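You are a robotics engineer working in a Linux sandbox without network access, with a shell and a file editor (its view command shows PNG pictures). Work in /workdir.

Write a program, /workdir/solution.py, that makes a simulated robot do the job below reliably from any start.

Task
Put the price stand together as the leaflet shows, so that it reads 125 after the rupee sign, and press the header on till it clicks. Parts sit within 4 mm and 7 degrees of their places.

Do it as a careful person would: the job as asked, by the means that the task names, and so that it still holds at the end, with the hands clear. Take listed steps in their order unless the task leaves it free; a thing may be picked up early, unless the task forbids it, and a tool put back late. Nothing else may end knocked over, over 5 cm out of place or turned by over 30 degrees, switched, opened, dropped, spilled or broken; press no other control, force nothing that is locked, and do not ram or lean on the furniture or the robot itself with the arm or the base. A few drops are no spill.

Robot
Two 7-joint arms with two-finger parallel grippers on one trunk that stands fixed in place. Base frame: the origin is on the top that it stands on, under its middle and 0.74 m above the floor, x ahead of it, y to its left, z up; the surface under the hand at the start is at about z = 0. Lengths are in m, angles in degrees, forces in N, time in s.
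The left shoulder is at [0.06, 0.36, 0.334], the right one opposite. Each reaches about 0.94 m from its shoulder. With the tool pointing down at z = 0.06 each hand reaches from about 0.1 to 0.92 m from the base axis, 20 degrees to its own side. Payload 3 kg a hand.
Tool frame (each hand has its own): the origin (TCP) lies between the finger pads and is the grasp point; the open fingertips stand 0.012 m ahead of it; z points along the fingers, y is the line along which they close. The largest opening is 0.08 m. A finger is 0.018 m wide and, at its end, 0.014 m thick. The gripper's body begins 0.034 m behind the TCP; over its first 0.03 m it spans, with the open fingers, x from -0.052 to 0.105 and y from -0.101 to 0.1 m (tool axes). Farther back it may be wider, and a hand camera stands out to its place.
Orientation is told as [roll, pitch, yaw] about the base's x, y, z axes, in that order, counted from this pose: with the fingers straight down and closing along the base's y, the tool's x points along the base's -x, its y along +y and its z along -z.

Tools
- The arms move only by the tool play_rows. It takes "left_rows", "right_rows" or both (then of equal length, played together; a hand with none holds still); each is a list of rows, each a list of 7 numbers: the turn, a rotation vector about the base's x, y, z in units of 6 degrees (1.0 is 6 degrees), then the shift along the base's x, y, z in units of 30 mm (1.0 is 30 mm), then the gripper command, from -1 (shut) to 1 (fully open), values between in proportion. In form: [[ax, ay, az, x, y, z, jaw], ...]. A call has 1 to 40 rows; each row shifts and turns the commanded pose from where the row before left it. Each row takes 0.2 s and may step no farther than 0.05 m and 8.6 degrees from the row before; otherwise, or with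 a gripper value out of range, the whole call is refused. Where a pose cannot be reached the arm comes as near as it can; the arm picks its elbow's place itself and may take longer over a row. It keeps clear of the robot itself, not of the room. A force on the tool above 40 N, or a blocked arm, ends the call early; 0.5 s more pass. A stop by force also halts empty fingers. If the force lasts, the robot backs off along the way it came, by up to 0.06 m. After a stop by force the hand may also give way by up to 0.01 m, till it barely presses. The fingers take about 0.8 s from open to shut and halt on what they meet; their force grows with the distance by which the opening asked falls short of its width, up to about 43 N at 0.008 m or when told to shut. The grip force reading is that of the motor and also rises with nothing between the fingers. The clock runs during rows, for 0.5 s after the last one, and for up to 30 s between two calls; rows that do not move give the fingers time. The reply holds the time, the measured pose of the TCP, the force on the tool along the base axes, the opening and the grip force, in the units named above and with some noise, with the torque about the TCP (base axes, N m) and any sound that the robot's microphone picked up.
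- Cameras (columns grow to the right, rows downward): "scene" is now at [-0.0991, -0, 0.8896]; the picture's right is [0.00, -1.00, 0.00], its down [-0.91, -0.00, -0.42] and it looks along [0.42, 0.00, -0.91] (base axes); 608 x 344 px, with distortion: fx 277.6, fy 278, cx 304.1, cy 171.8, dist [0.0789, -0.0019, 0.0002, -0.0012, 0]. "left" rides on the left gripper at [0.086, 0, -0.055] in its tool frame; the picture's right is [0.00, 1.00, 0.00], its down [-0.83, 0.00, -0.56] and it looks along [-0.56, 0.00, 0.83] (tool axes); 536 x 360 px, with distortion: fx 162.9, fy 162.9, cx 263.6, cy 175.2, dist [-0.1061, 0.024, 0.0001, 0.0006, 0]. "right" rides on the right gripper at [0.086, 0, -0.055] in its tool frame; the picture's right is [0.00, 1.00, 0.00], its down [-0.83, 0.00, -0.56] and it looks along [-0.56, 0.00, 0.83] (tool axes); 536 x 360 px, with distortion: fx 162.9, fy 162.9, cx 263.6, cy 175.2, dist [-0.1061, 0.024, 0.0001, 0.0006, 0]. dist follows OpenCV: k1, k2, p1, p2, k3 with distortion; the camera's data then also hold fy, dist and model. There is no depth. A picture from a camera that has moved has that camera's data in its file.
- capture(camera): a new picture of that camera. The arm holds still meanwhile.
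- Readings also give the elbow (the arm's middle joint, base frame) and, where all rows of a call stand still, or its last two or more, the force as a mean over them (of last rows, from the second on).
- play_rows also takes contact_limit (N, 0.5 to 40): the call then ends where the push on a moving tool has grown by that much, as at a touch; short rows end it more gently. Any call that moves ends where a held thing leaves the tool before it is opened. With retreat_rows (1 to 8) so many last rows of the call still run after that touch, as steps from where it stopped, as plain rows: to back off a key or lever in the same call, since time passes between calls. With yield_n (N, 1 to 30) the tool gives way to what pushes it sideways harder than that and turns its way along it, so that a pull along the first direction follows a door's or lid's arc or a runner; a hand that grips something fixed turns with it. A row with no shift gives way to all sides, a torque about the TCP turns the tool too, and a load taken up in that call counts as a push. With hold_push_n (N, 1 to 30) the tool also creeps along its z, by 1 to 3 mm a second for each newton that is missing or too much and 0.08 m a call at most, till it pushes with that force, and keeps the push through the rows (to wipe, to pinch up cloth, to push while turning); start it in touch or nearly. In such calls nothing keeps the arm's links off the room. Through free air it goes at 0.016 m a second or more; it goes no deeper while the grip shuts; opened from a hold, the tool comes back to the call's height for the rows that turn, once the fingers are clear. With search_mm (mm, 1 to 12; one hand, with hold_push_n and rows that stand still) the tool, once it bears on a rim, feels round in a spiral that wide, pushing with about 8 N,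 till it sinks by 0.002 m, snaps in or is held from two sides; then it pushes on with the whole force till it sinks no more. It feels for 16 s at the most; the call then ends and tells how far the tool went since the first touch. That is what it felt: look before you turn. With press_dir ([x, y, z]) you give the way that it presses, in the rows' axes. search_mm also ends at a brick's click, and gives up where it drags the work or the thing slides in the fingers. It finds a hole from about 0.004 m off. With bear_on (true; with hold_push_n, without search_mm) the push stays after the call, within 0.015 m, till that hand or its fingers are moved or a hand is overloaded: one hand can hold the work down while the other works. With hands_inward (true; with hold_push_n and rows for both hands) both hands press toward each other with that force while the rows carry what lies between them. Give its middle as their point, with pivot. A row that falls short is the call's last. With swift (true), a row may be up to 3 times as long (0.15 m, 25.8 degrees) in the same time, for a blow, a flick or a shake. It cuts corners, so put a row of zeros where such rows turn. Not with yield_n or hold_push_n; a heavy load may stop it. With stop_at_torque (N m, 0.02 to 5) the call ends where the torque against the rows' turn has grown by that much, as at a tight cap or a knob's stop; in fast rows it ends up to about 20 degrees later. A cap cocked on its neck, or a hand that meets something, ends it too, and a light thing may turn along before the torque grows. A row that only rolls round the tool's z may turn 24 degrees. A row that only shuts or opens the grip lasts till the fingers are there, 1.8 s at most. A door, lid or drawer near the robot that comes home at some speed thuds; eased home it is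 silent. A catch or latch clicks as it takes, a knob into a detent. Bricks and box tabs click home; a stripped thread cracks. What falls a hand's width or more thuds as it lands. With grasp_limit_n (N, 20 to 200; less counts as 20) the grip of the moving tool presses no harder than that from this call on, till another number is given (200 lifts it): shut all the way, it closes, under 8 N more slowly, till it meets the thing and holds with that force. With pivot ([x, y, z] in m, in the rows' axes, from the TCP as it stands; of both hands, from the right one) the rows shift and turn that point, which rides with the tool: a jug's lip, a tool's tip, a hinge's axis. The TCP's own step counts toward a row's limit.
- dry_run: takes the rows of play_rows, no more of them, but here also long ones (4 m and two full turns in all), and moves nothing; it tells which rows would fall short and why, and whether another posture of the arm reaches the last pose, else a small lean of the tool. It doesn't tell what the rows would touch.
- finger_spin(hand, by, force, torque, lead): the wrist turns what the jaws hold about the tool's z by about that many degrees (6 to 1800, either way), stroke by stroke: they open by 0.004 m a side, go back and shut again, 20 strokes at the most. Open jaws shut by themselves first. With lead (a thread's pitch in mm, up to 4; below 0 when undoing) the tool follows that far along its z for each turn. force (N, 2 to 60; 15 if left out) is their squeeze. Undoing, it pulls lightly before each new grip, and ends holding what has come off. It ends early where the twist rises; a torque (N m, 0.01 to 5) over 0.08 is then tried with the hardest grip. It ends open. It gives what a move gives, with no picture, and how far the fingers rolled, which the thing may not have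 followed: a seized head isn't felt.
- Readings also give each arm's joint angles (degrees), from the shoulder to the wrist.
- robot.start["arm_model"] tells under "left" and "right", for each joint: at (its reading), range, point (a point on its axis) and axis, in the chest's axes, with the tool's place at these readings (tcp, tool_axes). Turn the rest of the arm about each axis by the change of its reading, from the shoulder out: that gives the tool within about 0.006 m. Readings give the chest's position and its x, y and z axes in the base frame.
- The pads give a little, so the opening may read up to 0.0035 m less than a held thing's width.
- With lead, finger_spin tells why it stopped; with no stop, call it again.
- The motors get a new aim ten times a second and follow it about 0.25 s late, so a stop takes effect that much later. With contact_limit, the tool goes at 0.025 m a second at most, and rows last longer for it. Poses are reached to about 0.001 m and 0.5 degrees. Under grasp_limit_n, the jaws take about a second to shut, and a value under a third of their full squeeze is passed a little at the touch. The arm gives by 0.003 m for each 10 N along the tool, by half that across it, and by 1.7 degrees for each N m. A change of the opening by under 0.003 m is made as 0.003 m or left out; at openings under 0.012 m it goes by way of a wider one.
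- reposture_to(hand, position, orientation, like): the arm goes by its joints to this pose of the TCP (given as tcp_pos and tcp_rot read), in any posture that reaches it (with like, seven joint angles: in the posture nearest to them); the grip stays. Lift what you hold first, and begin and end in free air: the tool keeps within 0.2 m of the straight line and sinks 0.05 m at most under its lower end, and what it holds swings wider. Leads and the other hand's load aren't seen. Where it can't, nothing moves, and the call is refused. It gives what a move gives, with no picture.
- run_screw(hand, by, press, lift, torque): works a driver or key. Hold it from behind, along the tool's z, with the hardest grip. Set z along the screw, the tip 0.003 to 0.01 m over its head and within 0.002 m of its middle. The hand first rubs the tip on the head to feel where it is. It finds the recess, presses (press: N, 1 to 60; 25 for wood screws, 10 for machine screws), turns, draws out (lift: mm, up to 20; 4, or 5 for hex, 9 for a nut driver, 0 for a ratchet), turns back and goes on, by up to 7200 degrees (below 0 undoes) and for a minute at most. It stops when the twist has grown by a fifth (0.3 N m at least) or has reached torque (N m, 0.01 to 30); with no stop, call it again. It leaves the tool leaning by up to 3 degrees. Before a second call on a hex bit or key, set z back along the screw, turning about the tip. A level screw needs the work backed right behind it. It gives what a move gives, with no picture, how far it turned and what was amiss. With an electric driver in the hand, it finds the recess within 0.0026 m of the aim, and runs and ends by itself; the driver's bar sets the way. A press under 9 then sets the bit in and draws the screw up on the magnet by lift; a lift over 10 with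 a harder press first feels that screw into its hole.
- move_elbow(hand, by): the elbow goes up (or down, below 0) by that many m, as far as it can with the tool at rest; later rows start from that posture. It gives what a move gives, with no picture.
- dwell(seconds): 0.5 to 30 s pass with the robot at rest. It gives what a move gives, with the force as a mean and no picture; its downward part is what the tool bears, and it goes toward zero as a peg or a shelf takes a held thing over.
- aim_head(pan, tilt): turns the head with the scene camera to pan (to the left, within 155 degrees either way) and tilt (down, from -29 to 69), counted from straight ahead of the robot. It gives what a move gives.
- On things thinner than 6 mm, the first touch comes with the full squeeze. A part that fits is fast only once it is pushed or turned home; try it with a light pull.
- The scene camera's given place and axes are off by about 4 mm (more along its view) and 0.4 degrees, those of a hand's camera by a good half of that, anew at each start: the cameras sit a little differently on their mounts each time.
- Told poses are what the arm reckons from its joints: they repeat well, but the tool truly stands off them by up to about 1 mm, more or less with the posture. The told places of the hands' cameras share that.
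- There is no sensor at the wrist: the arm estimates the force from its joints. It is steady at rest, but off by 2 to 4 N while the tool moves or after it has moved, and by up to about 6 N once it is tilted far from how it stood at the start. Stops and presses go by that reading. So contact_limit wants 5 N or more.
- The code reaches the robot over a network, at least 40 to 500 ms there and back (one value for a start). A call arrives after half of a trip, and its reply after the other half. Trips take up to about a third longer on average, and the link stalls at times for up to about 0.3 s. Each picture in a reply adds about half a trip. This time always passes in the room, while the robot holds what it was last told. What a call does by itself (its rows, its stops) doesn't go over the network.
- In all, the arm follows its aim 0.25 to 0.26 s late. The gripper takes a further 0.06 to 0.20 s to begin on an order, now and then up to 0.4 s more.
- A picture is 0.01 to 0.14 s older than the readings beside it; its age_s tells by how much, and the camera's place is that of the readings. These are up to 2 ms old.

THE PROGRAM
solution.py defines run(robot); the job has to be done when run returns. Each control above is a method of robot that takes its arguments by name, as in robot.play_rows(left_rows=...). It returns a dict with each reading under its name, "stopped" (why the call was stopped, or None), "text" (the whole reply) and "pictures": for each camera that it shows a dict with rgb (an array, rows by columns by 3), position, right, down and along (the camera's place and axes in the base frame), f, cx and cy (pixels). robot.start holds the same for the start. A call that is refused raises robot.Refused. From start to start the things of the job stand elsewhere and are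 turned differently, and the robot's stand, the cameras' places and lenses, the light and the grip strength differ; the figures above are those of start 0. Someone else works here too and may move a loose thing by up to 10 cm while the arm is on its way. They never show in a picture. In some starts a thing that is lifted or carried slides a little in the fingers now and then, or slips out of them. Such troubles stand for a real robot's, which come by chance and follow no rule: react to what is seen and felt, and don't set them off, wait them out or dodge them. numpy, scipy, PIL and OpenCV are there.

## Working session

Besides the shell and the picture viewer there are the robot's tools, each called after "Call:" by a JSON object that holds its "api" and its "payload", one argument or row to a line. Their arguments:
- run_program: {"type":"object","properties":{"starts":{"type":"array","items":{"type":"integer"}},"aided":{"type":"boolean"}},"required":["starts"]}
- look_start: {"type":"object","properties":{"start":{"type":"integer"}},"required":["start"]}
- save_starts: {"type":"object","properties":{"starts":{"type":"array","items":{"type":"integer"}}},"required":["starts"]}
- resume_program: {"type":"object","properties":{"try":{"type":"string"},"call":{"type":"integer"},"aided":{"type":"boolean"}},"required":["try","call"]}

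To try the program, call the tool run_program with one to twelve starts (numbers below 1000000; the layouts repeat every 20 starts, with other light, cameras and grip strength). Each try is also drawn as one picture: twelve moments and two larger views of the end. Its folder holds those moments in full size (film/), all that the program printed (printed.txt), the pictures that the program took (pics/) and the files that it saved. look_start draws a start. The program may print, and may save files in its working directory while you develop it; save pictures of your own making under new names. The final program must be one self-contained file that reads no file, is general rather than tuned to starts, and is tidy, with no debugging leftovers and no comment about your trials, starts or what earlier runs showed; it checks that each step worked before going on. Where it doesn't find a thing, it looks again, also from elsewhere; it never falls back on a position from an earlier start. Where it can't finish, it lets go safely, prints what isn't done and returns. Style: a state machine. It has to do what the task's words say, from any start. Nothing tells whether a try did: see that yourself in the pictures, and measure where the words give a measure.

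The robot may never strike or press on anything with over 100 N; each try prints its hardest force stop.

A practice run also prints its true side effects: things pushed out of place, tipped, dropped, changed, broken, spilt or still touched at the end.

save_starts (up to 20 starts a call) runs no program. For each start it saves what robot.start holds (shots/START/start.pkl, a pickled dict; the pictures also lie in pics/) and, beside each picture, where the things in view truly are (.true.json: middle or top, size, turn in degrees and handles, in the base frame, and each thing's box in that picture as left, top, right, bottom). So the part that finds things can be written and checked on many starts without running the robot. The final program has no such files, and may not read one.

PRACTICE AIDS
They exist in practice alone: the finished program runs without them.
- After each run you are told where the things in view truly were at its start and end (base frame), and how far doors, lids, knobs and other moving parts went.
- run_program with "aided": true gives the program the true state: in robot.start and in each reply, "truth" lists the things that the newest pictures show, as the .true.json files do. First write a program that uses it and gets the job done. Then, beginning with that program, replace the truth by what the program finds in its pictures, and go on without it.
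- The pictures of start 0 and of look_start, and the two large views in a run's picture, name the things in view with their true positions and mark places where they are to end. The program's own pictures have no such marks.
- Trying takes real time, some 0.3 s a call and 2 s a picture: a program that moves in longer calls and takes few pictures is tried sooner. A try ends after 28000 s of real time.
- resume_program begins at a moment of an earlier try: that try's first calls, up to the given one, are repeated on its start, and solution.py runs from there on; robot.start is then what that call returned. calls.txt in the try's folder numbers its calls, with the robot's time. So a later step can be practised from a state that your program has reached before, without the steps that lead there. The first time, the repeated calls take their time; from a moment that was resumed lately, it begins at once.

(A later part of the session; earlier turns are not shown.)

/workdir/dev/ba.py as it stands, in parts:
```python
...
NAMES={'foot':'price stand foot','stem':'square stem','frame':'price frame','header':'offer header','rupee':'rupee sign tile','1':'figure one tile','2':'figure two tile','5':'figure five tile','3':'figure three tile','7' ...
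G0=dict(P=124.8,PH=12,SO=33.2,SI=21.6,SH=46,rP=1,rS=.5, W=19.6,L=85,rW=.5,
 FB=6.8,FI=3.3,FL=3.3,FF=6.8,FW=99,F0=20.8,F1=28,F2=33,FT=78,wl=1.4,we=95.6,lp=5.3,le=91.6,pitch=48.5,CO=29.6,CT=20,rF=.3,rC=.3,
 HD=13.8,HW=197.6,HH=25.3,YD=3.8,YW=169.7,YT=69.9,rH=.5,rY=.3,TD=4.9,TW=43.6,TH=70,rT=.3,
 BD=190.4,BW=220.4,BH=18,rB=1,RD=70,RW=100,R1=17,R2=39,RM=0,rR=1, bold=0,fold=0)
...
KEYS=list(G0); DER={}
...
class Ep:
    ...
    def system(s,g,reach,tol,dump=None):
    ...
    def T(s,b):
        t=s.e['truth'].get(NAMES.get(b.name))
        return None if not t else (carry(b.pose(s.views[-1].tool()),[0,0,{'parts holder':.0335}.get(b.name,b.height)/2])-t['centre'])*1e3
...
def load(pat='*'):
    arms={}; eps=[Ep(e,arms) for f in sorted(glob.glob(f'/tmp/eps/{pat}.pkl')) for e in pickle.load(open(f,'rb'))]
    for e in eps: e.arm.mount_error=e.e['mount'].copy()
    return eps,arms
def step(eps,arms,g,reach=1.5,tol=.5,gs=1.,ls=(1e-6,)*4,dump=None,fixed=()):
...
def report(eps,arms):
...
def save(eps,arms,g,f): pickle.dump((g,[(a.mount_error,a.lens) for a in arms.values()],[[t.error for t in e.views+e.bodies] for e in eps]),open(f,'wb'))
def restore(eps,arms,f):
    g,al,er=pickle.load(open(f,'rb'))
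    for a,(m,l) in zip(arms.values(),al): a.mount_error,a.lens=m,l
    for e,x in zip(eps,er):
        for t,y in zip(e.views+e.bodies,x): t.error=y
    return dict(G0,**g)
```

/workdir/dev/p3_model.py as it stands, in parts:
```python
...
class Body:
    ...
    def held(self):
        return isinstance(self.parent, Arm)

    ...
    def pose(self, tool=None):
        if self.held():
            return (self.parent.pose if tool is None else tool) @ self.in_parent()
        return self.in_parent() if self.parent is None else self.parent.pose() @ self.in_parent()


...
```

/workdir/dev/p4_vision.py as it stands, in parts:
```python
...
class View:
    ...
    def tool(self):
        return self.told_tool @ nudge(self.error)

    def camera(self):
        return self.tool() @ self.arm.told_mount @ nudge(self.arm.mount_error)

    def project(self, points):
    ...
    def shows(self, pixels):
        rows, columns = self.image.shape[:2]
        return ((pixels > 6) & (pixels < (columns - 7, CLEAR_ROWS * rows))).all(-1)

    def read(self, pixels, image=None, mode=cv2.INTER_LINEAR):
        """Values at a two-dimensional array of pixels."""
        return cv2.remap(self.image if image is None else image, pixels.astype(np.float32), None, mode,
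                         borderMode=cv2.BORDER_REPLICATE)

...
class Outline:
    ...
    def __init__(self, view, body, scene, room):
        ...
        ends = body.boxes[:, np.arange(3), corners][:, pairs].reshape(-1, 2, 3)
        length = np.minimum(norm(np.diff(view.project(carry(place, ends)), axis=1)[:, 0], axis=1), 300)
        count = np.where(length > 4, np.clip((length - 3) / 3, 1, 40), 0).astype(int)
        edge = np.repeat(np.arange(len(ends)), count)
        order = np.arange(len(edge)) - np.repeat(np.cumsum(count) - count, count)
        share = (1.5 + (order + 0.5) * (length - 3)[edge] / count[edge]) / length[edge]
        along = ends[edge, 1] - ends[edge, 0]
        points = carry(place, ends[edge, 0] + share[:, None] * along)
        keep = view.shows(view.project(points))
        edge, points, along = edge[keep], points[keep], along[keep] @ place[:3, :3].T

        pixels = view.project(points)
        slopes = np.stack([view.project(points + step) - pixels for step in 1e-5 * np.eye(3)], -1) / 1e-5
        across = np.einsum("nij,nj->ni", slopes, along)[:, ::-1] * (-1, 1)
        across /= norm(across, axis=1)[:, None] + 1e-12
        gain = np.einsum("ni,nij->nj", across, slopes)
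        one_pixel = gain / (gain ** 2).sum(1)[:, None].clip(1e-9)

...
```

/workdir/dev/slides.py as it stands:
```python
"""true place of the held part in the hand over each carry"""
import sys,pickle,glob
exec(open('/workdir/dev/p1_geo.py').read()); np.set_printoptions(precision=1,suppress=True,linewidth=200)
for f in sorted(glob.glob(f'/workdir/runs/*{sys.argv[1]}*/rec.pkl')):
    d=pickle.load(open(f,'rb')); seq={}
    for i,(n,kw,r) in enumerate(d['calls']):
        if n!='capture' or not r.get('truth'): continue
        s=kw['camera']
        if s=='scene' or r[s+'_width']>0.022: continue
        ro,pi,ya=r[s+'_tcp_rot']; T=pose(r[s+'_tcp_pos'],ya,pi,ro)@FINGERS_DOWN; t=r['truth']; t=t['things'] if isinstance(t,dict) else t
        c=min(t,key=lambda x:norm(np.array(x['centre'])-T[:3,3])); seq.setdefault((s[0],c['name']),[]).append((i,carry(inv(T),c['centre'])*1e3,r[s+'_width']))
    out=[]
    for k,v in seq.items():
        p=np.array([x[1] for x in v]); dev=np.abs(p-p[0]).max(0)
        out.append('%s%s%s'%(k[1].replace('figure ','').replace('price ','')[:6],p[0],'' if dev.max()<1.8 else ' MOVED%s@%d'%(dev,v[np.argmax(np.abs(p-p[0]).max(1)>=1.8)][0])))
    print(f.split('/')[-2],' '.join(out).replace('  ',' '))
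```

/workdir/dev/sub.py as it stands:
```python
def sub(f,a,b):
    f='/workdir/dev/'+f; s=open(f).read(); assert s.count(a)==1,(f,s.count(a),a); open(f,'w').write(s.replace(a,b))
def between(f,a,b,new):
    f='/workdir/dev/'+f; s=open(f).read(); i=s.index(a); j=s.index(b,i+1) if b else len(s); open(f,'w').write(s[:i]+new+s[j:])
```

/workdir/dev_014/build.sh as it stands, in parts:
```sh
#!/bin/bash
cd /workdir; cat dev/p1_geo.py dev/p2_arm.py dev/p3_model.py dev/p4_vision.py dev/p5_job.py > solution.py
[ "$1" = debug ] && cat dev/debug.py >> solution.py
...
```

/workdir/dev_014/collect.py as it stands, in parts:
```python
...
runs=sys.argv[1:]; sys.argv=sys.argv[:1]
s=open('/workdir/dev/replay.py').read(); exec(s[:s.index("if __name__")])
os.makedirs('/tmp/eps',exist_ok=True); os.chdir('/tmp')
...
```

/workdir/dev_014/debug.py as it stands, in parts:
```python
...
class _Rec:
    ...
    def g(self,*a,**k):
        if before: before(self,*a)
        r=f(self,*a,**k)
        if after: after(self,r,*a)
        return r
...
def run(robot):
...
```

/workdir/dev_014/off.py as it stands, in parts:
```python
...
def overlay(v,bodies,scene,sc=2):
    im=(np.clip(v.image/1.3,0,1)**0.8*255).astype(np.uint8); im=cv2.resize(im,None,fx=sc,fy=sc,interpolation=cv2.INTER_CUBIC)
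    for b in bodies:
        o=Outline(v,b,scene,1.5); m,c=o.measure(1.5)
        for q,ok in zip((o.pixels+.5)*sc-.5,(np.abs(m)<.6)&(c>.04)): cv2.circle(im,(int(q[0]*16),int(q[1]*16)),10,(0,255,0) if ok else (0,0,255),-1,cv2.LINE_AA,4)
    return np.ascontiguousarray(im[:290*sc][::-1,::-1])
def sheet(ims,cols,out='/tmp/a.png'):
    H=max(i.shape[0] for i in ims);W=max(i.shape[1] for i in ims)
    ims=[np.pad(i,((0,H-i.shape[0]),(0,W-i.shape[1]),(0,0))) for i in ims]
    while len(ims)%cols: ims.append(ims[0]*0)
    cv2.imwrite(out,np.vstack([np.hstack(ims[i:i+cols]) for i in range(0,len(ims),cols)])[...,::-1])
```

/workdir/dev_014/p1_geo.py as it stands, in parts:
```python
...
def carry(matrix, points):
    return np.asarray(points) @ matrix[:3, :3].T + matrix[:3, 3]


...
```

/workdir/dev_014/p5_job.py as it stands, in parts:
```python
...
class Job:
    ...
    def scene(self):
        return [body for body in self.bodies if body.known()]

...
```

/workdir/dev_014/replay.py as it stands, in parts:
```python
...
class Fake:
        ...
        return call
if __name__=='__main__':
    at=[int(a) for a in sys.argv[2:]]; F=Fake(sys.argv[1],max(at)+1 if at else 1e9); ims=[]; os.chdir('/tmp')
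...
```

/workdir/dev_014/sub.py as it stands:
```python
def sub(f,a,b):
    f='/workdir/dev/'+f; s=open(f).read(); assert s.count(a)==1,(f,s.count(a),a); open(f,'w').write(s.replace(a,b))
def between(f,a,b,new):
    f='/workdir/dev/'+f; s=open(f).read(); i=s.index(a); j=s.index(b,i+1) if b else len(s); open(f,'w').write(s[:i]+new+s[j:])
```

View /tmp/a.png

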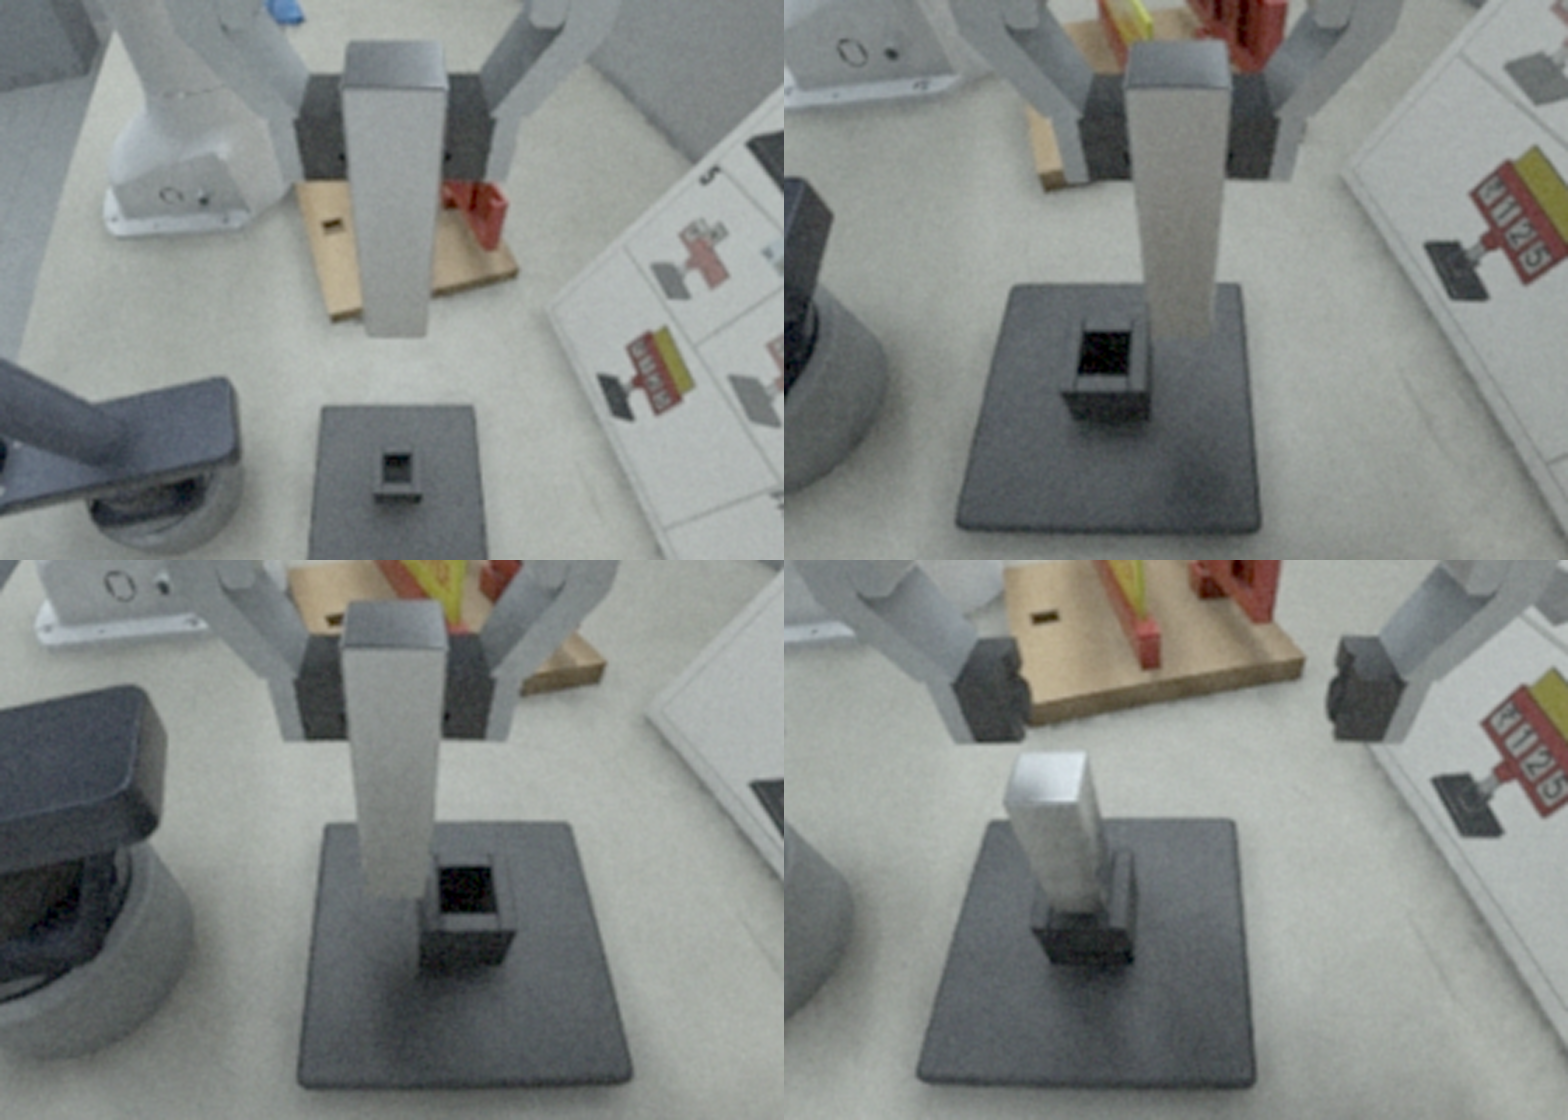

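```bash
cd /workdir; python - <<'E'
exec(open('dev/sub.py').read())
sub('slides.py',"""        if n!='capture' or not r.get('truth'): continue
        s=kw['camera']
""","""        if isinstance(r,dict) and 'left_width' in r: last=r
        if n!='capture' or not r.get('truth'): continue
        s=kw['camera']; r=dict(last,truth=r['truth'])
""")
E
python dev/slides.py 014
```

```text
014_start41 square[ 0.1 0.1 30.3] frame[ 5.3 -0.4 28.2] rupee [-1.5 0.1 31.5] one ti[-0.  0.1 31.8] two ti[-1.3 0.4 31.5] five t[-2.1 -0.5 32.3] offer [ 1.1 -0.1 18.3]
014_start42 square[ 1.  0.4 29.8] frame[-0.2 0.3 30.1] rupee [-0. -0.3 30.2] one ti[ 1.6 -0.6 32. ] three [ 3.3 -2. 235.5] two ti[ 0.8 0.2 31.4]
014_start47 square[ 0.1 0.1 30.8] frame[-0.7 -0.8 30.3] rupee [-0.3 0.3 32.3] one ti[ 0.7 -0.1 32.6] two ti[ 7.5 -0.4 31.7] five t[-2.1 -0.7 32.4] offer [-2.9 -0.9 15. ]
014_start49 square[ 4.4 -0.9 29.5]
014_start50 square[ 8.4 -0.3 29.3] frame[ 0.5 -0.2 29.6] rupee [-0.5 -0. 31.5] one ti[ 1.  0.4 31.3] two ti[-0.8 -0.7 32.8] MOVED[1.9 5.9 7.5]@312 five t[ 3.3 -0.6 35.7] MOVED[1.1 1.6 4.1]@432 offer [-14.1  0.6 19.5]
014_start52 square[-0.3 -0.2 31.9] frame[-1.6 -0.2 28.4] rupee [-0.5 0.2 32.2] one ti[ 0.5 0.4 31.3] MOVED[1.9 1.1 2.2]@332
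014_start55 square[-0.6 -0.1 30.7] frame[-0.9 0.6 30.9] rupee [ 0.8 -0.1 31.6] one ti[ 0.8 0.1 32.3] two ti[ 1.3 -0.1 32.2] five t[ 1.4 -0.2 31.3] offer [-1.8 0.3 16.8]
014_start58 square[-1. -0.4 31.2] frame[-1.5 0.4 29.5] three [ -1.3 -20.4 234.9] rupee [-7.6 0.5 30.4] one ti[ 7.2 -0.1 29.8] two ti[ 1.8 0.4 31. ] five t[ 1.3 0.3 33.1] offer [-1.2 0.1 33.6]
```

```bash
cd /workdir; awk "/PICK \['header/{p=1} p" runs/014_start58/log.txt | sed 's/  */ /g' | cut -c1-230 | head -36; echo; awk '$1>=285 && $1<=325' runs/014_start50/log.txt | sed 's/  */ /g' | cut -c1-200 | head -40
```

```text
361 417.2 PICK ['header'] r 
363 420.7 track True 1 parts s0.92 T[ 0.8 -1.3 -8.2]/0.4/t0 ; header s0.87 [-0.2 -0.3 -0. 0. -0. 0. ] T[ 0.5 -1.1 -0.2]/0.4/t0
367 423.6 track True 3 parts s0.96 T[ 0.7 -1.5 -7.5]/0.3/t0 ; header s0.94 [-0.1 -0.5 -0.1 0. 0. 0. ] T[ 0.6 -1.5 0.4]/0.3/t0
368 425.3 grip 0.024 0.0241 F [0.7 0.7 1.3]
370 428.2 home_in True [0.44 0.19 0.12 0.06 0.11 0.06] F [0.1 0.8 0.6]
371 429.4 grip 0 0.004 F [-0.4 0.5 0.2]
372 431.0 CARRY ['header'] r h=-113.4 F=[-0.4 1.8 1. ] w=3.3 
375 436.0 trial header 0.42 [-0. 0.4 50.5]
375 436.0 scan header [ 0. 1.3 -15. 0. -0. -0. ]
375 436.0 trial header 0.91 [-0.9 -0.1 67.1]
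375 436.0 track True 1 foot s0.91 T[ 0.5 -1.3 -0.3]/-0.6/t0 ; header s0.91 [ 0. 0. -0.3 -0.1 0. 0. ] T[ 0.1 -0.4 1.1]/0.1/t0 ; frame s0.00 [0. 0. 0. 0. 0. 0.] T[ 0.5 -1.3 -0.3]/-0.6/t0
375 436.0 ALIGN ['header'] r h=75.4 F=[ 1.4 0.9 -0.4] w=3.3 
377 437.8 trial header 0.88 [-0.8 -0. 67.8]
377 437.8 track True 2 foot s0.94 T[ 0.6 -1.3 -0.2]/-0.6/t0 ; header s0.92 [ 0. -0. -0.5 -0.1 0.1 -0. ] T[-0.3 -0.4 0.8]/0.3/t0 ; frame s0.87 [-0. 0.1 0.1 0. -0. 0.2] T[ 0.5 -1.1 0.1]/-0.2/t0
379 439.4 trial header 0.89 [-0.8 -0.1 67.7]
379 439.4 track True 3 foot s0.95 T[ 0.7 -1.3 0. ]/-0.6/t0 ; header s0.92 [ 0. -0. -0.5 -0.1 0. -0. ] T[-0.5 -0.9 1. ]/-0.2/t0 ; frame s0.83 [-0. -0. 0.3 -0. 0.1 0.2] T[ 0.8 -1.3 0.7]/-0.2/t0
381 441.1 trial header 0.92 [-0.8 -0. 67.6]
381 441.1 track True 4 foot s0.97 T[ 0.7 -1.4 -0. ]/-0.6/t0 ; header s0.93 [ 0. -0. -0.4 -0.1 0. -0. ] T[-0.5 -0.1 0.6]/-0.2/t0 ; frame s0.85 [-0. -0. 0.4 -0. 0. 0.2] T[ 0.7 -1.3 0.7]/-0.2/t0
381 441.1 INSERT ['header'] r h=27.9 F=[-0.8 1.3 -0.3] w=3.3 ('mount', array([-0.46, -2.76, -1.77, -0.17, 0.29, 0.15]))
382 443.3 home_in True [ 0.15 -0.11 0.59 -0.05 -0.09 -0.03] F [0.3 1.5 1.3]
383 447.5 pushed 6 h=1.19 over mouth -18.81 F [ 0.3 -0.1 1.9]
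383 447.5 PRESS ['header'] r h=1.2 F=[ 0.3 -0.1 1.9] w=3.3 
384 450.7 !! play_rows {'contact_limit': 25} STOP heard: snap | stopped in row 13 (right hand): touch
384 450.7 pushed 25 h=0.19 over mouth -19.81 F [-0.7 2.1 3.3]
384 450.7 RELEASE ['header'] r h=0.2 F=[-0.7 2.1 3.3] w=3.3 
385 451.9 grip 0.02 0.0205 F [-0.7 1.7 0.7]
386 453.5 CHECK ['header'] r 
390 455.8 track True 2 foot s0.92 T[ 0.8 -0.8 0.2]/-0.4/t0 ; header s0.96 [ 0. 0. 0.2 -0. 0. -0.1] T[-0.1 -1.6 0.6]/-0.3/t0 ; frame s0.89 [ 0.1 0. 0.1 0.2 -0.1 0.1] T[-0.1 -1.2 0.5]/-0.2/t0
390 455.8 FINISH [] r 
395 460.7 track True 2 foot s0.86 T[ 0.9 -0.8 0. ]/-0.5/t0
395 460.7 sign rupee [0.6 0.89]
395 460.7 sign 1 [0.49 0.97]
395 460.7 sign 2 [0.59 0.92]
395 460.7 sign 5 [0.53 0.91]
396 462.4 END cpu 509

287 410.7 SURVEY ['2'] r 
293 419.1 track True 3 foot s0.95 T[ 0.6 -0.1 -0.4]/0.3/t0 ; tile h s0.95 T[ 0.9 -0.4 -0.4]/0.3/t0 ; 2 s0.90 [ 0.2 -0.1 0. 0. -0.1 -0.2] T[ 0.8 -0.6 0.2]/0.1/t0 ; frame s0.82 [-0. -0.3 0.3 -1.1 0.1 0.
293 419.1 CHOOSE ['2'] r 
294 419.1 plan right 15 (0, 'cost 0.26', 'off', 0.0, 'yaw', 90, 'lean', 0, 0, 0)
294 419.1 PICK ['2'] r 
296 424.1 track True 1 tile h s0.91 T[ 0.6 -0.3 -0.3]/0.1/t0 ; 2 s0.62 [-0.2 0. -0. -0. 0.1 -0.2] T[ 0.6 -0.5 0.2]/-0.1/t0
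300 428.1 track True 3 tile h s0.93 T[ 0.5 -0.9 0.1]/0.1/t0 ; 2 s0.84 [-0.2 0.3 0.1 -0. 0.1 0. ] T[ 0.4 -0.7 0.8]/0.1/t0
301 430.4 grip 0.025 0.025 F [-0.5 1.2 0.7]
304 434.6 home_in True [ 0.2 -0.34 1.4 0.19 0.02 -0.21] F [ 0.2 1.7 -0.6]
305 436.0 grip 0 0.0044 F [ 0.3 2.1 -0.7]
306 438.0 CARRY ['2'] r h=-55.1 F=[0.1 2.5 1.1] w=4.4 
309 441.9 trial 2 0.73 [ 0.1 -0.2 66.8]
309 441.9 scan 2 [ 0. -10. 13.7 -20.4 0. -0. ]
309 441.9 trial 2 0.59 [32.8 -0.1 49.9]
309 441.9 track True 1 foot s0.91 T[-0.3 -0.8 -0.2]/0.4/t0 ; 2 s0.71 [ 0.1 -0.2 0.7 -0. -0. 0.1] T[-0.9 -0.4 1.2]/0.4/t2 ; frame s0.81 [-0.2 0.2 0.1 -0.6 0.2 -0.1] T[-0.1 -0.3 -0. ]/0.2/t2
309 441.9 ALIGN ['2'] r h=124.4 F=[-0.2 0.7 0.5] w=4.4 
311 443.9 trial 2 0.70 [ 0.1 -0.1 66.7]
311 443.9 scan 2 [ -0. 15. 3.7 -22.8 0. -0. ]
311 443.9 trial 2 0.69 [10.7 -0.1 58.1]
311 443.9 track True 2 foot s0.95 T[-0.3 -0.3 -0.4]/0.4/t0 ; 2 s0.77 [ 0. -0.1 0.5 0. -0.1 0. ] T[-0.1 -0. 1.2]/-0.1/t2 ; frame s0.87 [-0.1 0.1 0.2 -0.9 0.1 -0. ] T[-0.3 0. 0.1]/0.3/t2
313 446.3 trial 2 0.78 [ 0.2 -0. 66.8]
313 446.3 track True 3 foot s0.96 T[-0.4 0. -0.6]/0.3/t0 ; 2 s0.78 [-0. -0.1 0.4 0.1 -0.1 -0. ] T[ 0.5 -0.4 7.5]/0.2/t2 ; frame s0.89 [-0.1 -0. 0.3 -0.9 0.1 -0. ] T[-0.4 0.2 0. ]/0.3/t2
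315 448.4 trial 2 0.73 [-0. -0.2 67.1]
315 448.4 scan 2 [-0. 1.2 -7.5 -0. -0. 0. ]
315 448.4 trial 2 0.68 [-0.7 -0.3 73.9]
315 448.4 track True 4 foot s0.97 T[-0.4 0.1 -0.5]/0.4/t0 ; 2 s0.79 [-0. 0. 0.3 0. -0.1 -0. ] T[ 0.3 -0.5 7.5]/0.2/t2 ; frame s0.88 [-0.1 -0.1 0.4 -1. 0.1 -0. ] T[-0.4 0.2 0.2]/0.3/t2
317 451.7 track True 5 foot s0.98 T[-0.1 1. -1. ]/0.4/t0 ; 2 s0.81 [-0.1 -1.4 1.1 -1. -0.1 -0. ] T[-0.6 -1.6 8.3]/-0.3/t2 ; frame s0.90 [-0.1 -0.1 0.5 -1. 0.1 -0. ] T[-0.1 0.8 -0.1]/0.3/t2
317 451.7 INSERT ['2'] r h=57.6 F=[0.1 0.5 0.6] w=4.2 ('mount', array([ 1.9 , -0.31, 1.28, -0.18, 0.03, 0.19]))
320 456.3 home_in True [-0.2 -0.15 -0.32 0.04 -0.03 -0.12] F [-0.2 0.9 -0.8]
321 461.5 pushed 6 h=8.94 over mouth -41.06 F [-0.3 0.8 1.5]
321 461.5 PRESS ['2'] r h=8.9 F=[-0.3 0.8 1.5] w=4.2 
322 463.5 pushed 9 h=8.95 over mouth -41.05 F [-0.8 0.1 2.2]
323 466.0 pushed 14 h=8.95 over mouth -41.05 F [-1. 0.1 3. ]
324 469.4 ALIGN ['2'] r h=59.5 F=[-1.5 0.4 -0.9] w=4.2 
```

```bash
cd /workdir; cat > dev/zh.py <<'E'
"""zh.py RUN calls... : zoom on the held part in the newest view at these calls, raw | overlay"""
import sys
a=sys.argv[1:]; sys.argv=sys.argv[:1]
s=open('/workdir/dev/replay.py').read(); exec(s[:s.index("if __name__")])
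at=[int(x) for x in a[1:]]; F=Fake(a[0],max(at)+1); ims=[]; os.chdir('/tmp')
def hook(job,roots):
    if F.i in at:
        v=job.views[-1]; ims.append(overlay(v,job.scene(),job.scene(),4)[:760,4*268-200:4*268+230])
_HOOK=hook
try: run(F)
except Done: pass
sheet(ims,len(ims))
E
python dev/zh.py 014_start50 309 311 313 317
```

```text
(no output)
```

View /tmp/a.png

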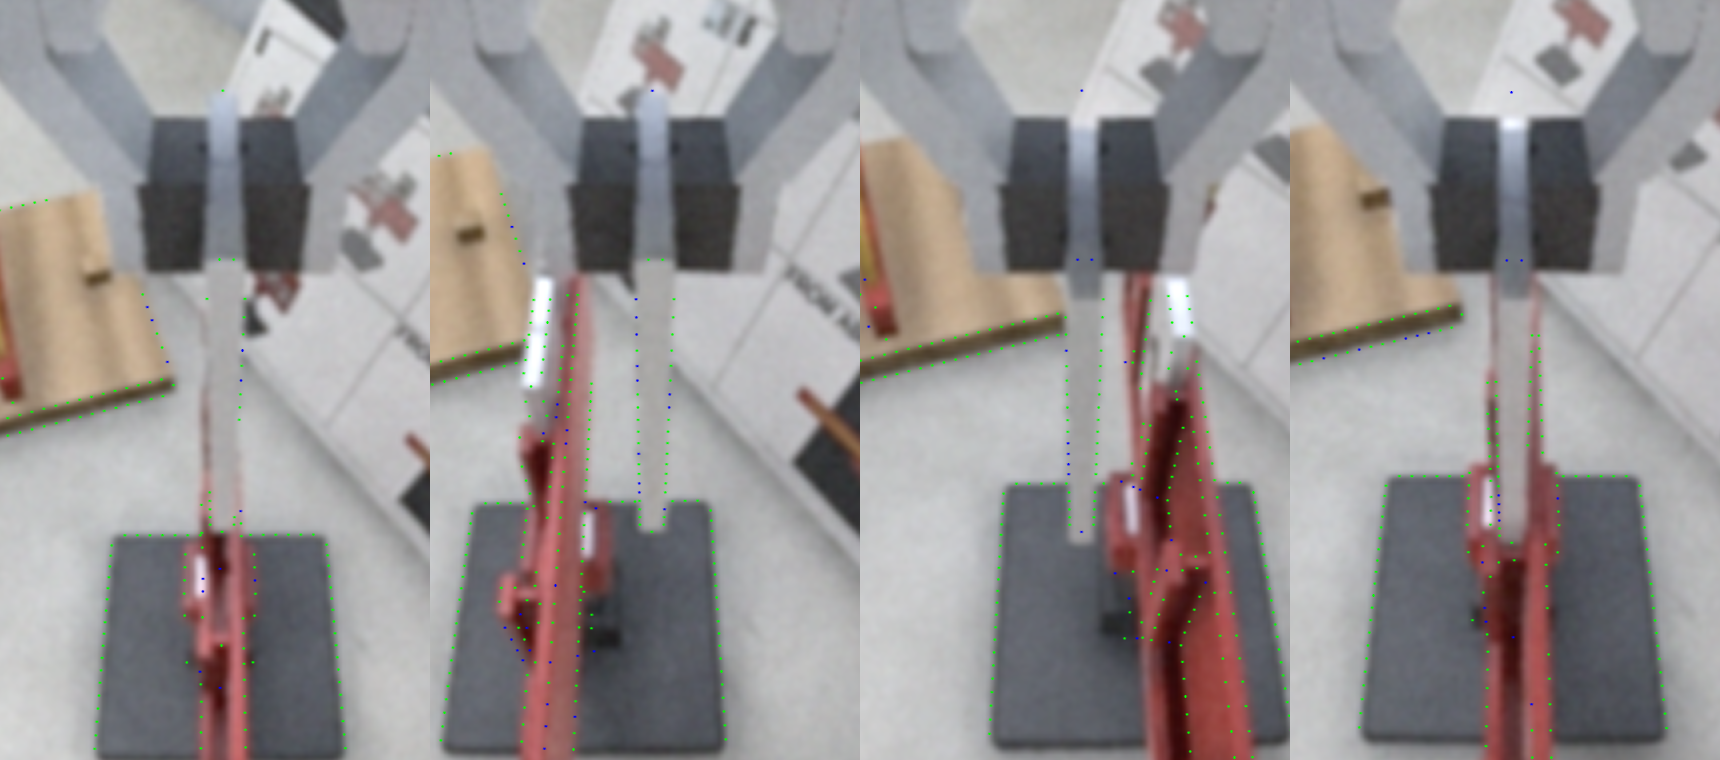

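```bash
cd /workdir; python - <<'E'
exec(open('dev/sub.py').read())
sub('p4_vision.py','''        keep = view.shows(view.project(points))
''','''        to_corner = np.minimum(share, 1 - share) * norm(along, axis=1)
        keep = view.shows(view.project(points)) & (to_corner > body.rounding[edge // 12])
''')
sub('ba.py',"for e in pickle.load(open(f,'rb'))]","for e in pickle.load(open(f,'rb')) if not (e['run'][-2:]=='52' and e['call']>230) and not (e['run'][-2:]=='50' and e['state']=='align' and e['todo'] in(['2'],['5']))]")
sub('ba.py',"P=124.8,PH=12,SO=33.2,SI=21.6,SH=46,rP=1,","P=125,PH=14,SO=33.6,SI=21.6,SH=46,rP=4.5,")
E
cat > /tmp/b1.py <<'E'
exec(open('/workdir/dev/ba.py').read())
eps,arms=load(); g=dict(G0)
for r,tol in((2.5,1),(2,.8),(1.5,.6),(1.5,.5),(1.5,.5),(1.5,.4),(1.5,.4)): sd=step(eps,arms,g,r,tol,gs=1)
print(' '.join('%s=%.2f'%(k,g[k]) for k,s in zip(KEYS,sd))); rel=report(eps,{}); save(eps,arms,g,'/tmp/ba1.pkl')
print(np.array(rel['stem'])[:,6:].T); print(np.array(rel['tile'])[:,6:].T.round(1))
for r,tol in((1.5,.4),(1.5,.4),(1.5,.4)): sd=step(eps,arms,g,r,tol,gs=1,ls=(.01,.005,.01,.003))
print(' '.join('%s=%.2f'%(k,g[k]) for k,s in zip(KEYS,sd))); report(eps,arms); print([a.sd[6:]*100 for a in arms.values()][:3]); save(eps,arms,g,'/tmp/ba2.pkl')
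E
python /tmp/b1.py
```

```text
chi 66213 weight 243460 rms 0.522 prior 1746
chi 27961 weight 294437 rms 0.308 prior 1781
chi 19035 weight 306759 rms 0.249 prior 1776
chi 15000 weight 299865 rms 0.224 prior 1655
chi 14603 weight 302747 rms 0.220 prior 1511
chi 11573 weight 289202 rms 0.200 prior 1473
chi 11450 weight 290396 rms 0.199 prior 1355
P=125.49 PH=14.76 SO=33.55 SI=20.67 SH=45.38 rP=5.80 rS=-0.28 W=19.55 L=84.60 rW=0.87 FB=7.05 FI=3.01 FL=3.05 FF=7.00 FW=98.93 F0=20.34 F1=29.10 F2=32.86 FT=78.05 wl=1.64 we=94.74 lp=5.47 le=90.91 pitch=48.21 CO=30.07 CT=19.90 rF=0.88 rC=1.04 HD=14.01 HW=197.83 HH=25.28 YD=4.06 YW=169.75 YT=70.09 rH=1.05 rY=0.79 TD=4.81 TW=43.67 TH=69.83 rT=0.07 BD=190.24 BW=219.72 BH=17.74 rB=-0.39 RD=69.77 RW=99.77 R1=16.79 R2=38.94 RM=0.07 rR=-0.26 bold=0.22 fold=0.01
stem 11 mean held/carrier/diff (ahead,side,up) [-0.57  0.08  0.53  0.06  0.08 -0.08 -0.63 -0.01  0.6 ] sd [0.67 0.27 0.93]
frame 7 mean held/carrier/diff (ahead,side,up) [-0.16 -0.17  0.16 -0.06 -0.03 -0.69 -0.1  -0.14  0.85] sd [0.34 0.49 0.35]
tile 33 mean held/carrier/diff (ahead,side,up) [-0.16 -0.06 -0.08  0.33 -0.34 -0.06 -0.49  0.28 -0.02] sd [2.55 0.42 2.72]
header 5 mean held/carrier/diff (ahead,side,up) [ 0.13  0.18  0.26  0.14  0.02  0.09 -0.01  0.16  0.16] sd [0.28 0.57 0.66]
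[[-0.56 -0.41 -1.08 -1.36 -0.29  0.16 -1.27 -0.06  0.54 -0.94 -1.69]
 [-0.32 -0.1   0.31 -0.1   0.04 -0.31  0.33 -0.12 -0.38  0.46  0.11]
 [ 0.76  0.84  0.63  0.9   0.72  0.96 -2.27  0.8   1.01  0.81  1.49]]
[[  0.4   0.2  -0.2  -0.7  -0.6  -0.6   0.   -0.5   0.3  -0.2  -0.5   0.3  -0.1  -0.6  -0.4  -0.7  -0.4   0.5   0.8  -0.1  -1.1  -0.3   0.6  -0.2   1.3  -0.7   0.7   0.2   0.6 -14.6  -0.4   0.4
    0.2]
 [ -0.1  -0.3   0.2  -0.1   0.6   0.8   0.3   0.5   0.5  -0.1   0.4   0.6   1.1  -0.5   0.4  -0.2   0.1   1.4   0.5   0.6  -0.   -0.1  -0.3   0.4   0.1  -0.1   0.4   0.6  -0.1   0.1   0.7   0.8
    0.5]
 [  0.3   0.5  -0.1   0.4  -0.1   0.7   0.1   0.3   0.8   0.8   0.3   0.8   0.5   0.4   0.3   0.7   1.    0.6   0.2   1.6   0.9   1.1  -0.1   0.2  -0.4  -0.1   0.8   0.4  -0.1 -15.2   0.7   0.1
    0.9]]
chi 11337 weight 290954 rms 0.197 prior 1324
chi 11172 weight 292017 rms 0.196 prior 1261
chi 11109 weight 292589 rms 0.195 prior 1250
P=125.46 PH=14.94 SO=33.56 SI=20.70 SH=45.67 rP=5.78 rS=-0.27 W=19.55 L=84.78 rW=0.87 FB=7.04 FI=3.02 FL=3.05 FF=7.00 FW=99.01 F0=20.39 F1=29.25 F2=32.94 FT=78.17 wl=1.65 we=94.81 lp=5.48 le=90.98 pitch=48.24 CO=30.05 CT=20.01 rF=0.88 rC=1.05 HD=14.04 HW=197.95 HH=25.40 YD=4.06 YW=169.74 YT=70.28 rH=1.14 rY=0.82 TD=4.80 TW=43.70 TH=69.93 rT=0.07 BD=190.29 BW=219.88 BH=18.05 rB=0.10 RD=69.77 RW=99.84 R1=16.86 R2=39.03 RM=0.07 rR=-0.18 bold=0.23 fold=0.02
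41 r [-1.61 -0.37 -5.98 -0.11  0.13  0.53] [ 0.21 -0.27 -0.11  0.05]
41 l [ 0.68 -0.45 -4.04 -0.32  0.15  0.09] [ 0.28 -0.18 -0.13  0.08]
42 r [-0.89  1.73 -1.62 -0.11 -0.13  0.15] [ 0.17 -0.2  -0.11  0.04]
42 l [-2.45  4.02  0.38  0.07  0.18 -0.05] [ 0.05 -0.16 -0.18  0.03]
47 r [ 0.97  0.03 -4.33 -0.26 -0.05  0.11] [ 0.26 -0.2  -0.12  0.03]
47 l [-1.54  3.48 -3.61 -0.19 -0.08  0.11] [ 0.12 -0.21 -0.2   0.03]
49 r [-3.11 -0.08 -2.4  -0.37 -0.08 -0.03] [-0.23 -0.41 -0.12  0.03]
50 r [ 1.86  1.82  1.92  0.18 -0.07  0.13] [-0.33  0.05  0.15  0.01]
50 l [-1.4   0.52  4.21 -0.08  0.22  0.33] [-0.14 -0.18 -0.01 -0.03]
52 r [ 0.53 -1.4   3.   -0.05  0.12  0.02] [ 0.31 -0.21 -0.2   0.06]
52 l [ 2.28  0.93 -1.48 -0.28  0.05  0.04] [-0.32 -0.08 -0.46  0.1 ]
55 r [ 0.95  2.25 -1.94 -0.11 -0.03 -0.01] [ 0.23 -0.2  -0.07  0.09]
55 l [ 0.66  2.5  -1.33  0.01  0.09  0.18] [ 0.   -0.12 -0.31  0.09]
58 r [-0.47 -2.45 -0.27 -0.09  0.28  0.12] [ 0.08 -0.17 -0.06  0.02]
58 l [ 0.91  1.16  0.51  0.05  0.05 -0.14] [ 0.28 -0.07 -0.25  0.16]
stem 11 mean held/carrier/diff (ahead,side,up) [-0.47  0.1   0.57  0.13  0.12 -0.15 -0.6  -0.02  0.72] sd [0.73 0.26 1.03]
frame 7 mean held/carrier/diff (ahead,side,up) [-0.14 -0.16  0.29  0.04 -0.   -0.82 -0.17 -0.16  1.11] sd [0.42 0.49 0.38]
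tile 33 mean held/carrier/diff (ahead,side,up) [-0.1  -0.07 -0.07  0.39 -0.35 -0.09 -0.49  0.28  0.02] sd [2.54 0.43 2.72]
header 5 mean held/carrier/diff (ahead,side,up) [ 0.06  0.22  0.2   0.09  0.08  0.15 -0.03  0.14  0.06] sd [0.3  0.58 0.67]
[array([0.1 , 0.06, 0.12, 0.06]), array([0.1 , 0.06, 0.14, 0.08]), array([0.09, 0.06, 0.13, 0.07])]
```

```bash
cd /workdir; cat > /tmp/b2.py <<'E'
exec(open('/workdir/dev/ba.py').read())
eps,arms=load(); g=restore(eps,arms,sys.argv[1]); dump=[]
for e in eps: e.system(g,1.5,.4,dump)
tab={}
for e,v,b,o,miss,con,pol in dump:
    if b.name not in sys.argv[2].split(',') and not (sys.argv[2]=='tile' and b.colours[0]=='white'): continue
    P=b.pose(v.tool()); eye=v.camera()[:3,3]; ow=o.outward@P[:3,:3].T; sg=np.sign((o.gain*ow).sum(1)); gn=norm(o.gain,axis=1)
    sg=np.where(o.rim,sg,np.sign(o.gain@P[:3,2]))
    loc=carry(inv(P),o.points); toward=(eye-o.points); hz=toward*(1,1,0); hz/=norm(hz,axis=1)[:,None]; c=(ow*hz).sum(1)
    for i in np.flatnonzero((con>.05)&(np.abs(miss)<1.3)&(gn>750)):
        box=o.edge[i]//12; inner=(o.outward[i,:2]*loc[i,:2]).sum()<0
        k=(b.name[:4] if b.colours[0]!='white' else 'tile','held' if b.held() else '',min(box,1) if b.name=='foot' else box,['bot','vert','top'][o.outward[i,2]+1],'in' if inner else 'out','rim' if o.rim[i] else 'crease','bold' if o.bold[i] else '','near' if c[i]>.6 else 'far' if c[i]<-.6 else 'side')
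        tab.setdefault(k,[]).append((miss[i]*sg[i]/gn[i]*1e3,con[i]))
for k in sorted(tab):
    a=np.array(tab[k])
    if len(a)>int(sys.argv[3]): print(*k,len(a),'med %.2f sd %.2f con %.2f'%(np.median(a[:,0]),a[:,0].std(),np.median(a[:,1])))
E
python /tmp/b2.py /tmp/ba1.pkl foot,stem 60
```

```text
foot  0 bot out rim bold near 1072 med -0.11 sd 0.25 con 0.21
foot  0 bot out rim bold side 630 med -0.08 sd 0.24 con 0.22
foot  0 top out crease  near 1144 med 0.25 sd 0.40 con 0.09
foot  0 top out crease  side 595 med 0.33 sd 0.41 con 0.09
foot  0 top out rim bold far 2408 med 0.04 sd 0.21 con 0.39
foot  0 top out rim bold side 1714 med 0.03 sd 0.19 con 0.38
foot  1 bot out rim  near 228 med 0.43 sd 0.28 con 0.08
foot  1 top in crease  near 124 med -0.06 sd 0.21 con 0.30
foot  1 top in crease  side 100 med 0.24 sd 0.26 con 0.23
foot  1 top in rim  side 87 med -0.05 sd 0.22 con 0.24
foot  1 top in rim bold far 122 med 0.03 sd 0.41 con 0.10
foot  1 top out crease  near 498 med -0.05 sd 0.33 con 0.11
foot  1 top out crease  side 81 med 0.48 sd 0.42 con 0.08
foot  1 vert out rim  near 118 med -0.05 sd 0.23 con 0.16
foot  1 vert out rim  side 85 med -0.24 sd 0.16 con 0.19
stem  0 top out crease  near 327 med -0.02 sd 0.39 con 0.53
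stem  0 top out crease  side 84 med 0.16 sd 0.31 con 0.47
stem  0 top out rim bold far 264 med 0.04 sd 0.26 con 0.31
stem  0 top out rim bold side 297 med -0.11 sd 0.32 con 0.36
stem  0 vert out crease  near 202 med 0.03 sd 0.42 con 0.13
stem  0 vert out rim bold far 123 med 0.05 sd 0.31 con 0.14
stem  0 vert out rim bold near 380 med -0.08 sd 0.37 con 0.14
stem  0 vert out rim bold side 353 med 0.03 sd 0.34 con 0.13
stem held 0 bot out rim bold near 180 med -0.01 sd 0.15 con 0.21
stem held 0 top out crease  near 445 med 0.14 sd 0.24 con 0.30
stem held 0 top out rim bold far 388 med -0.03 sd 0.11 con 0.27
stem held 0 vert out rim bold near 1703 med 0.11 sd 0.35 con 0.20
```

```bash
cd /workdir; cat > /tmp/b3.py <<'E'
exec(open('/workdir/dev/ba.py').read())
eps,arms=load(); g=restore(eps,arms,'/tmp/ba1.pkl'); tab={}
for e in eps:
    for b in e.bodies:
        if isinstance(b.parent,Body): tab.setdefault((b.name if b.parent.name!='tile holder' else 'tile',b.parent.name,str((b.seat[:3,3]*1e3).round(1))),[]).append(b.error*U)
        elif b.parent is None: tab.setdefault((b.name,'table',''),[]).append(np.r_[0,0,b.pose()[2,3]*1e3,b.error[3:5]*57.3,0])
for k in sorted(tab): print(*k,len(tab[k]),np.mean(tab[k],0),np.std(tab[k],0))
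v=np.array([v.error*U for e in eps for v in e.views]); print(v.std(0))
d=[]
for f in glob.glob('/workdir/runs/014*/rec.pkl'):
    c=[c[2] for c in pickle.load(open(f,'rb'))['calls'] if c[0]=='capture'][-1]['truth']; t={x['name']:x for x in (c['things'] if isinstance(c,dict) else c)}
    if 'offer header' in t and t['offer header']['centre'][2]>.15:
        fr=t['price frame']; P=pose(fr['centre'],fr['yaw']); d.append([carry(inv(P),t[NAMES[n]]['centre'])*1e3 for n in('rupee','1','2','5','header')])
print(np.array(d)[:,:,0].round(1),np.mean(d,0))
E
python /tmp/b3.py
```

```text
1 frame [ 0.  24.2 28. ] 47 [ 0.07 -0.16 -0.03  0.02  0.1   0.01] [0.22 0.24 0.12 0.08 0.57 0.15]
2 frame [  0.  -24.2  28. ] 34 [ 0.11  0.16  0.02 -0.06  0.16  0.02] [0.26 0.26 0.08 0.07 0.49 0.13]
5 frame [  0.  -72.8  28. ] 23 [ 0.05  0.13  0.04 -0.05  0.01 -0.07] [0.11 0.27 0.09 0.08 0.15 0.24]
foot table  126 [ 0.    0.   -0.   -0.01 -0.    0.  ] [0.   0.   0.35 0.05 0.03 0.  ]
frame parts holder [65.  0. 18.] 32 [-0.24  0.01 -0.02 -0.02 -0.02 -0.06] [0.15 0.15 0.04 0.03 0.13 0.19]
frame stem [ 0.   0.  64.8] 91 [-0.   -0.11  0.01 -0.4   0.02 -0.02] [0.15 0.14 0.12 0.49 0.15 0.31]
header frame [ 0.  0. 78.] 10 [ 0.13  0.22  0.08 -0.    0.01  0.02] [0.49 0.35 0.1  0.17 0.27 0.19]
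header parts holder [-10.   0.  18.] 40 [-0.22 -0.12 -0.    0.02 -0.05 -0.02] [0.27 0.15 0.04 0.05 0.11 0.08]
parts holder table  40 [ 0.    0.   -0.08  0.03  0.03  0.  ] [0.   0.   0.36 0.05 0.05 0.  ]
rupee frame [ 0.  72.8 28. ] 64 [-0.04 -0.34 -0.03  0.06 -0.02  0.05] [0.13 0.32 0.15 0.07 0.2  0.29]
stem foot [ 0.   0.  14.2] 106 [-0.   -0.08 -0.02 -0.22  0.03 -0.01] [0.13 0.21 0.15 0.37 0.1  0.41]
stem parts holder [-68.3   0.    6. ] 24 [ 0.09 -0.04  0.03  0.01  0.13 -0.04] [0.18 0.17 0.08 0.04 0.15 0.21]
tile tile holder [ 35. -64.  30.] 30 [-0.11 -0.01  0.   -0.01 -0.03 -0.04] [0.19 0.14 0.03 0.01 0.12 0.2 ]
tile tile holder [-35.   0.   8.] 23 [-0.04  0.04 -0.02 -0.01 -0.01 -0.05] [0.24 0.11 0.03 0.02 0.18 0.17]
tile tile holder [-35.  64.   8.] 47 [-0.03  0.01 -0.    0.   -0.02 -0.04] [0.26 0.31 0.03 0.02 0.14 0.18]
tile tile holder [-35. -64.   8.] 47 [-0.08  0.08 -0.   -0.01  0.   -0.05] [0.3  0.21 0.02 0.02 0.17 0.19]
tile tile holder [35.  0. 30.] 47 [ 0.09  0.02  0.01 -0.01  0.07 -0.06] [0.45 0.21 0.04 0.02 0.29 0.19]
tile tile holder [35. 64. 30.] 40 [-0.   -0.01  0.01  0.    0.01 -0.04] [0.27 0.17 0.04 0.02 0.15 0.35]
tile holder table  47 [ 0.    0.    0.02 -0.03 -0.01  0.  ] [0.   0.   0.37 0.06 0.08 0.  ]
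[0.11 0.12 0.08 0.02 0.02 0.02]
[[-72.1 -23.7  24.7  71.7  -0. ]
 [-71.6 -23.8  23.8  72.3   0. ]
 [-72.1 -24.8  24.   72.1   0. ]
 [-71.1 -23.8  24.7  73.2  -0. ]
 [-71.7 -23.4  24.7  73.    0. ]] [[-71.7   -0.07  24.  ]
 [-23.88   0.04  24.  ]
 [ 24.39   0.1   24.  ]
 [ 72.47  -0.24  24.  ]
 [ -0.     0.    74.  ]]
```

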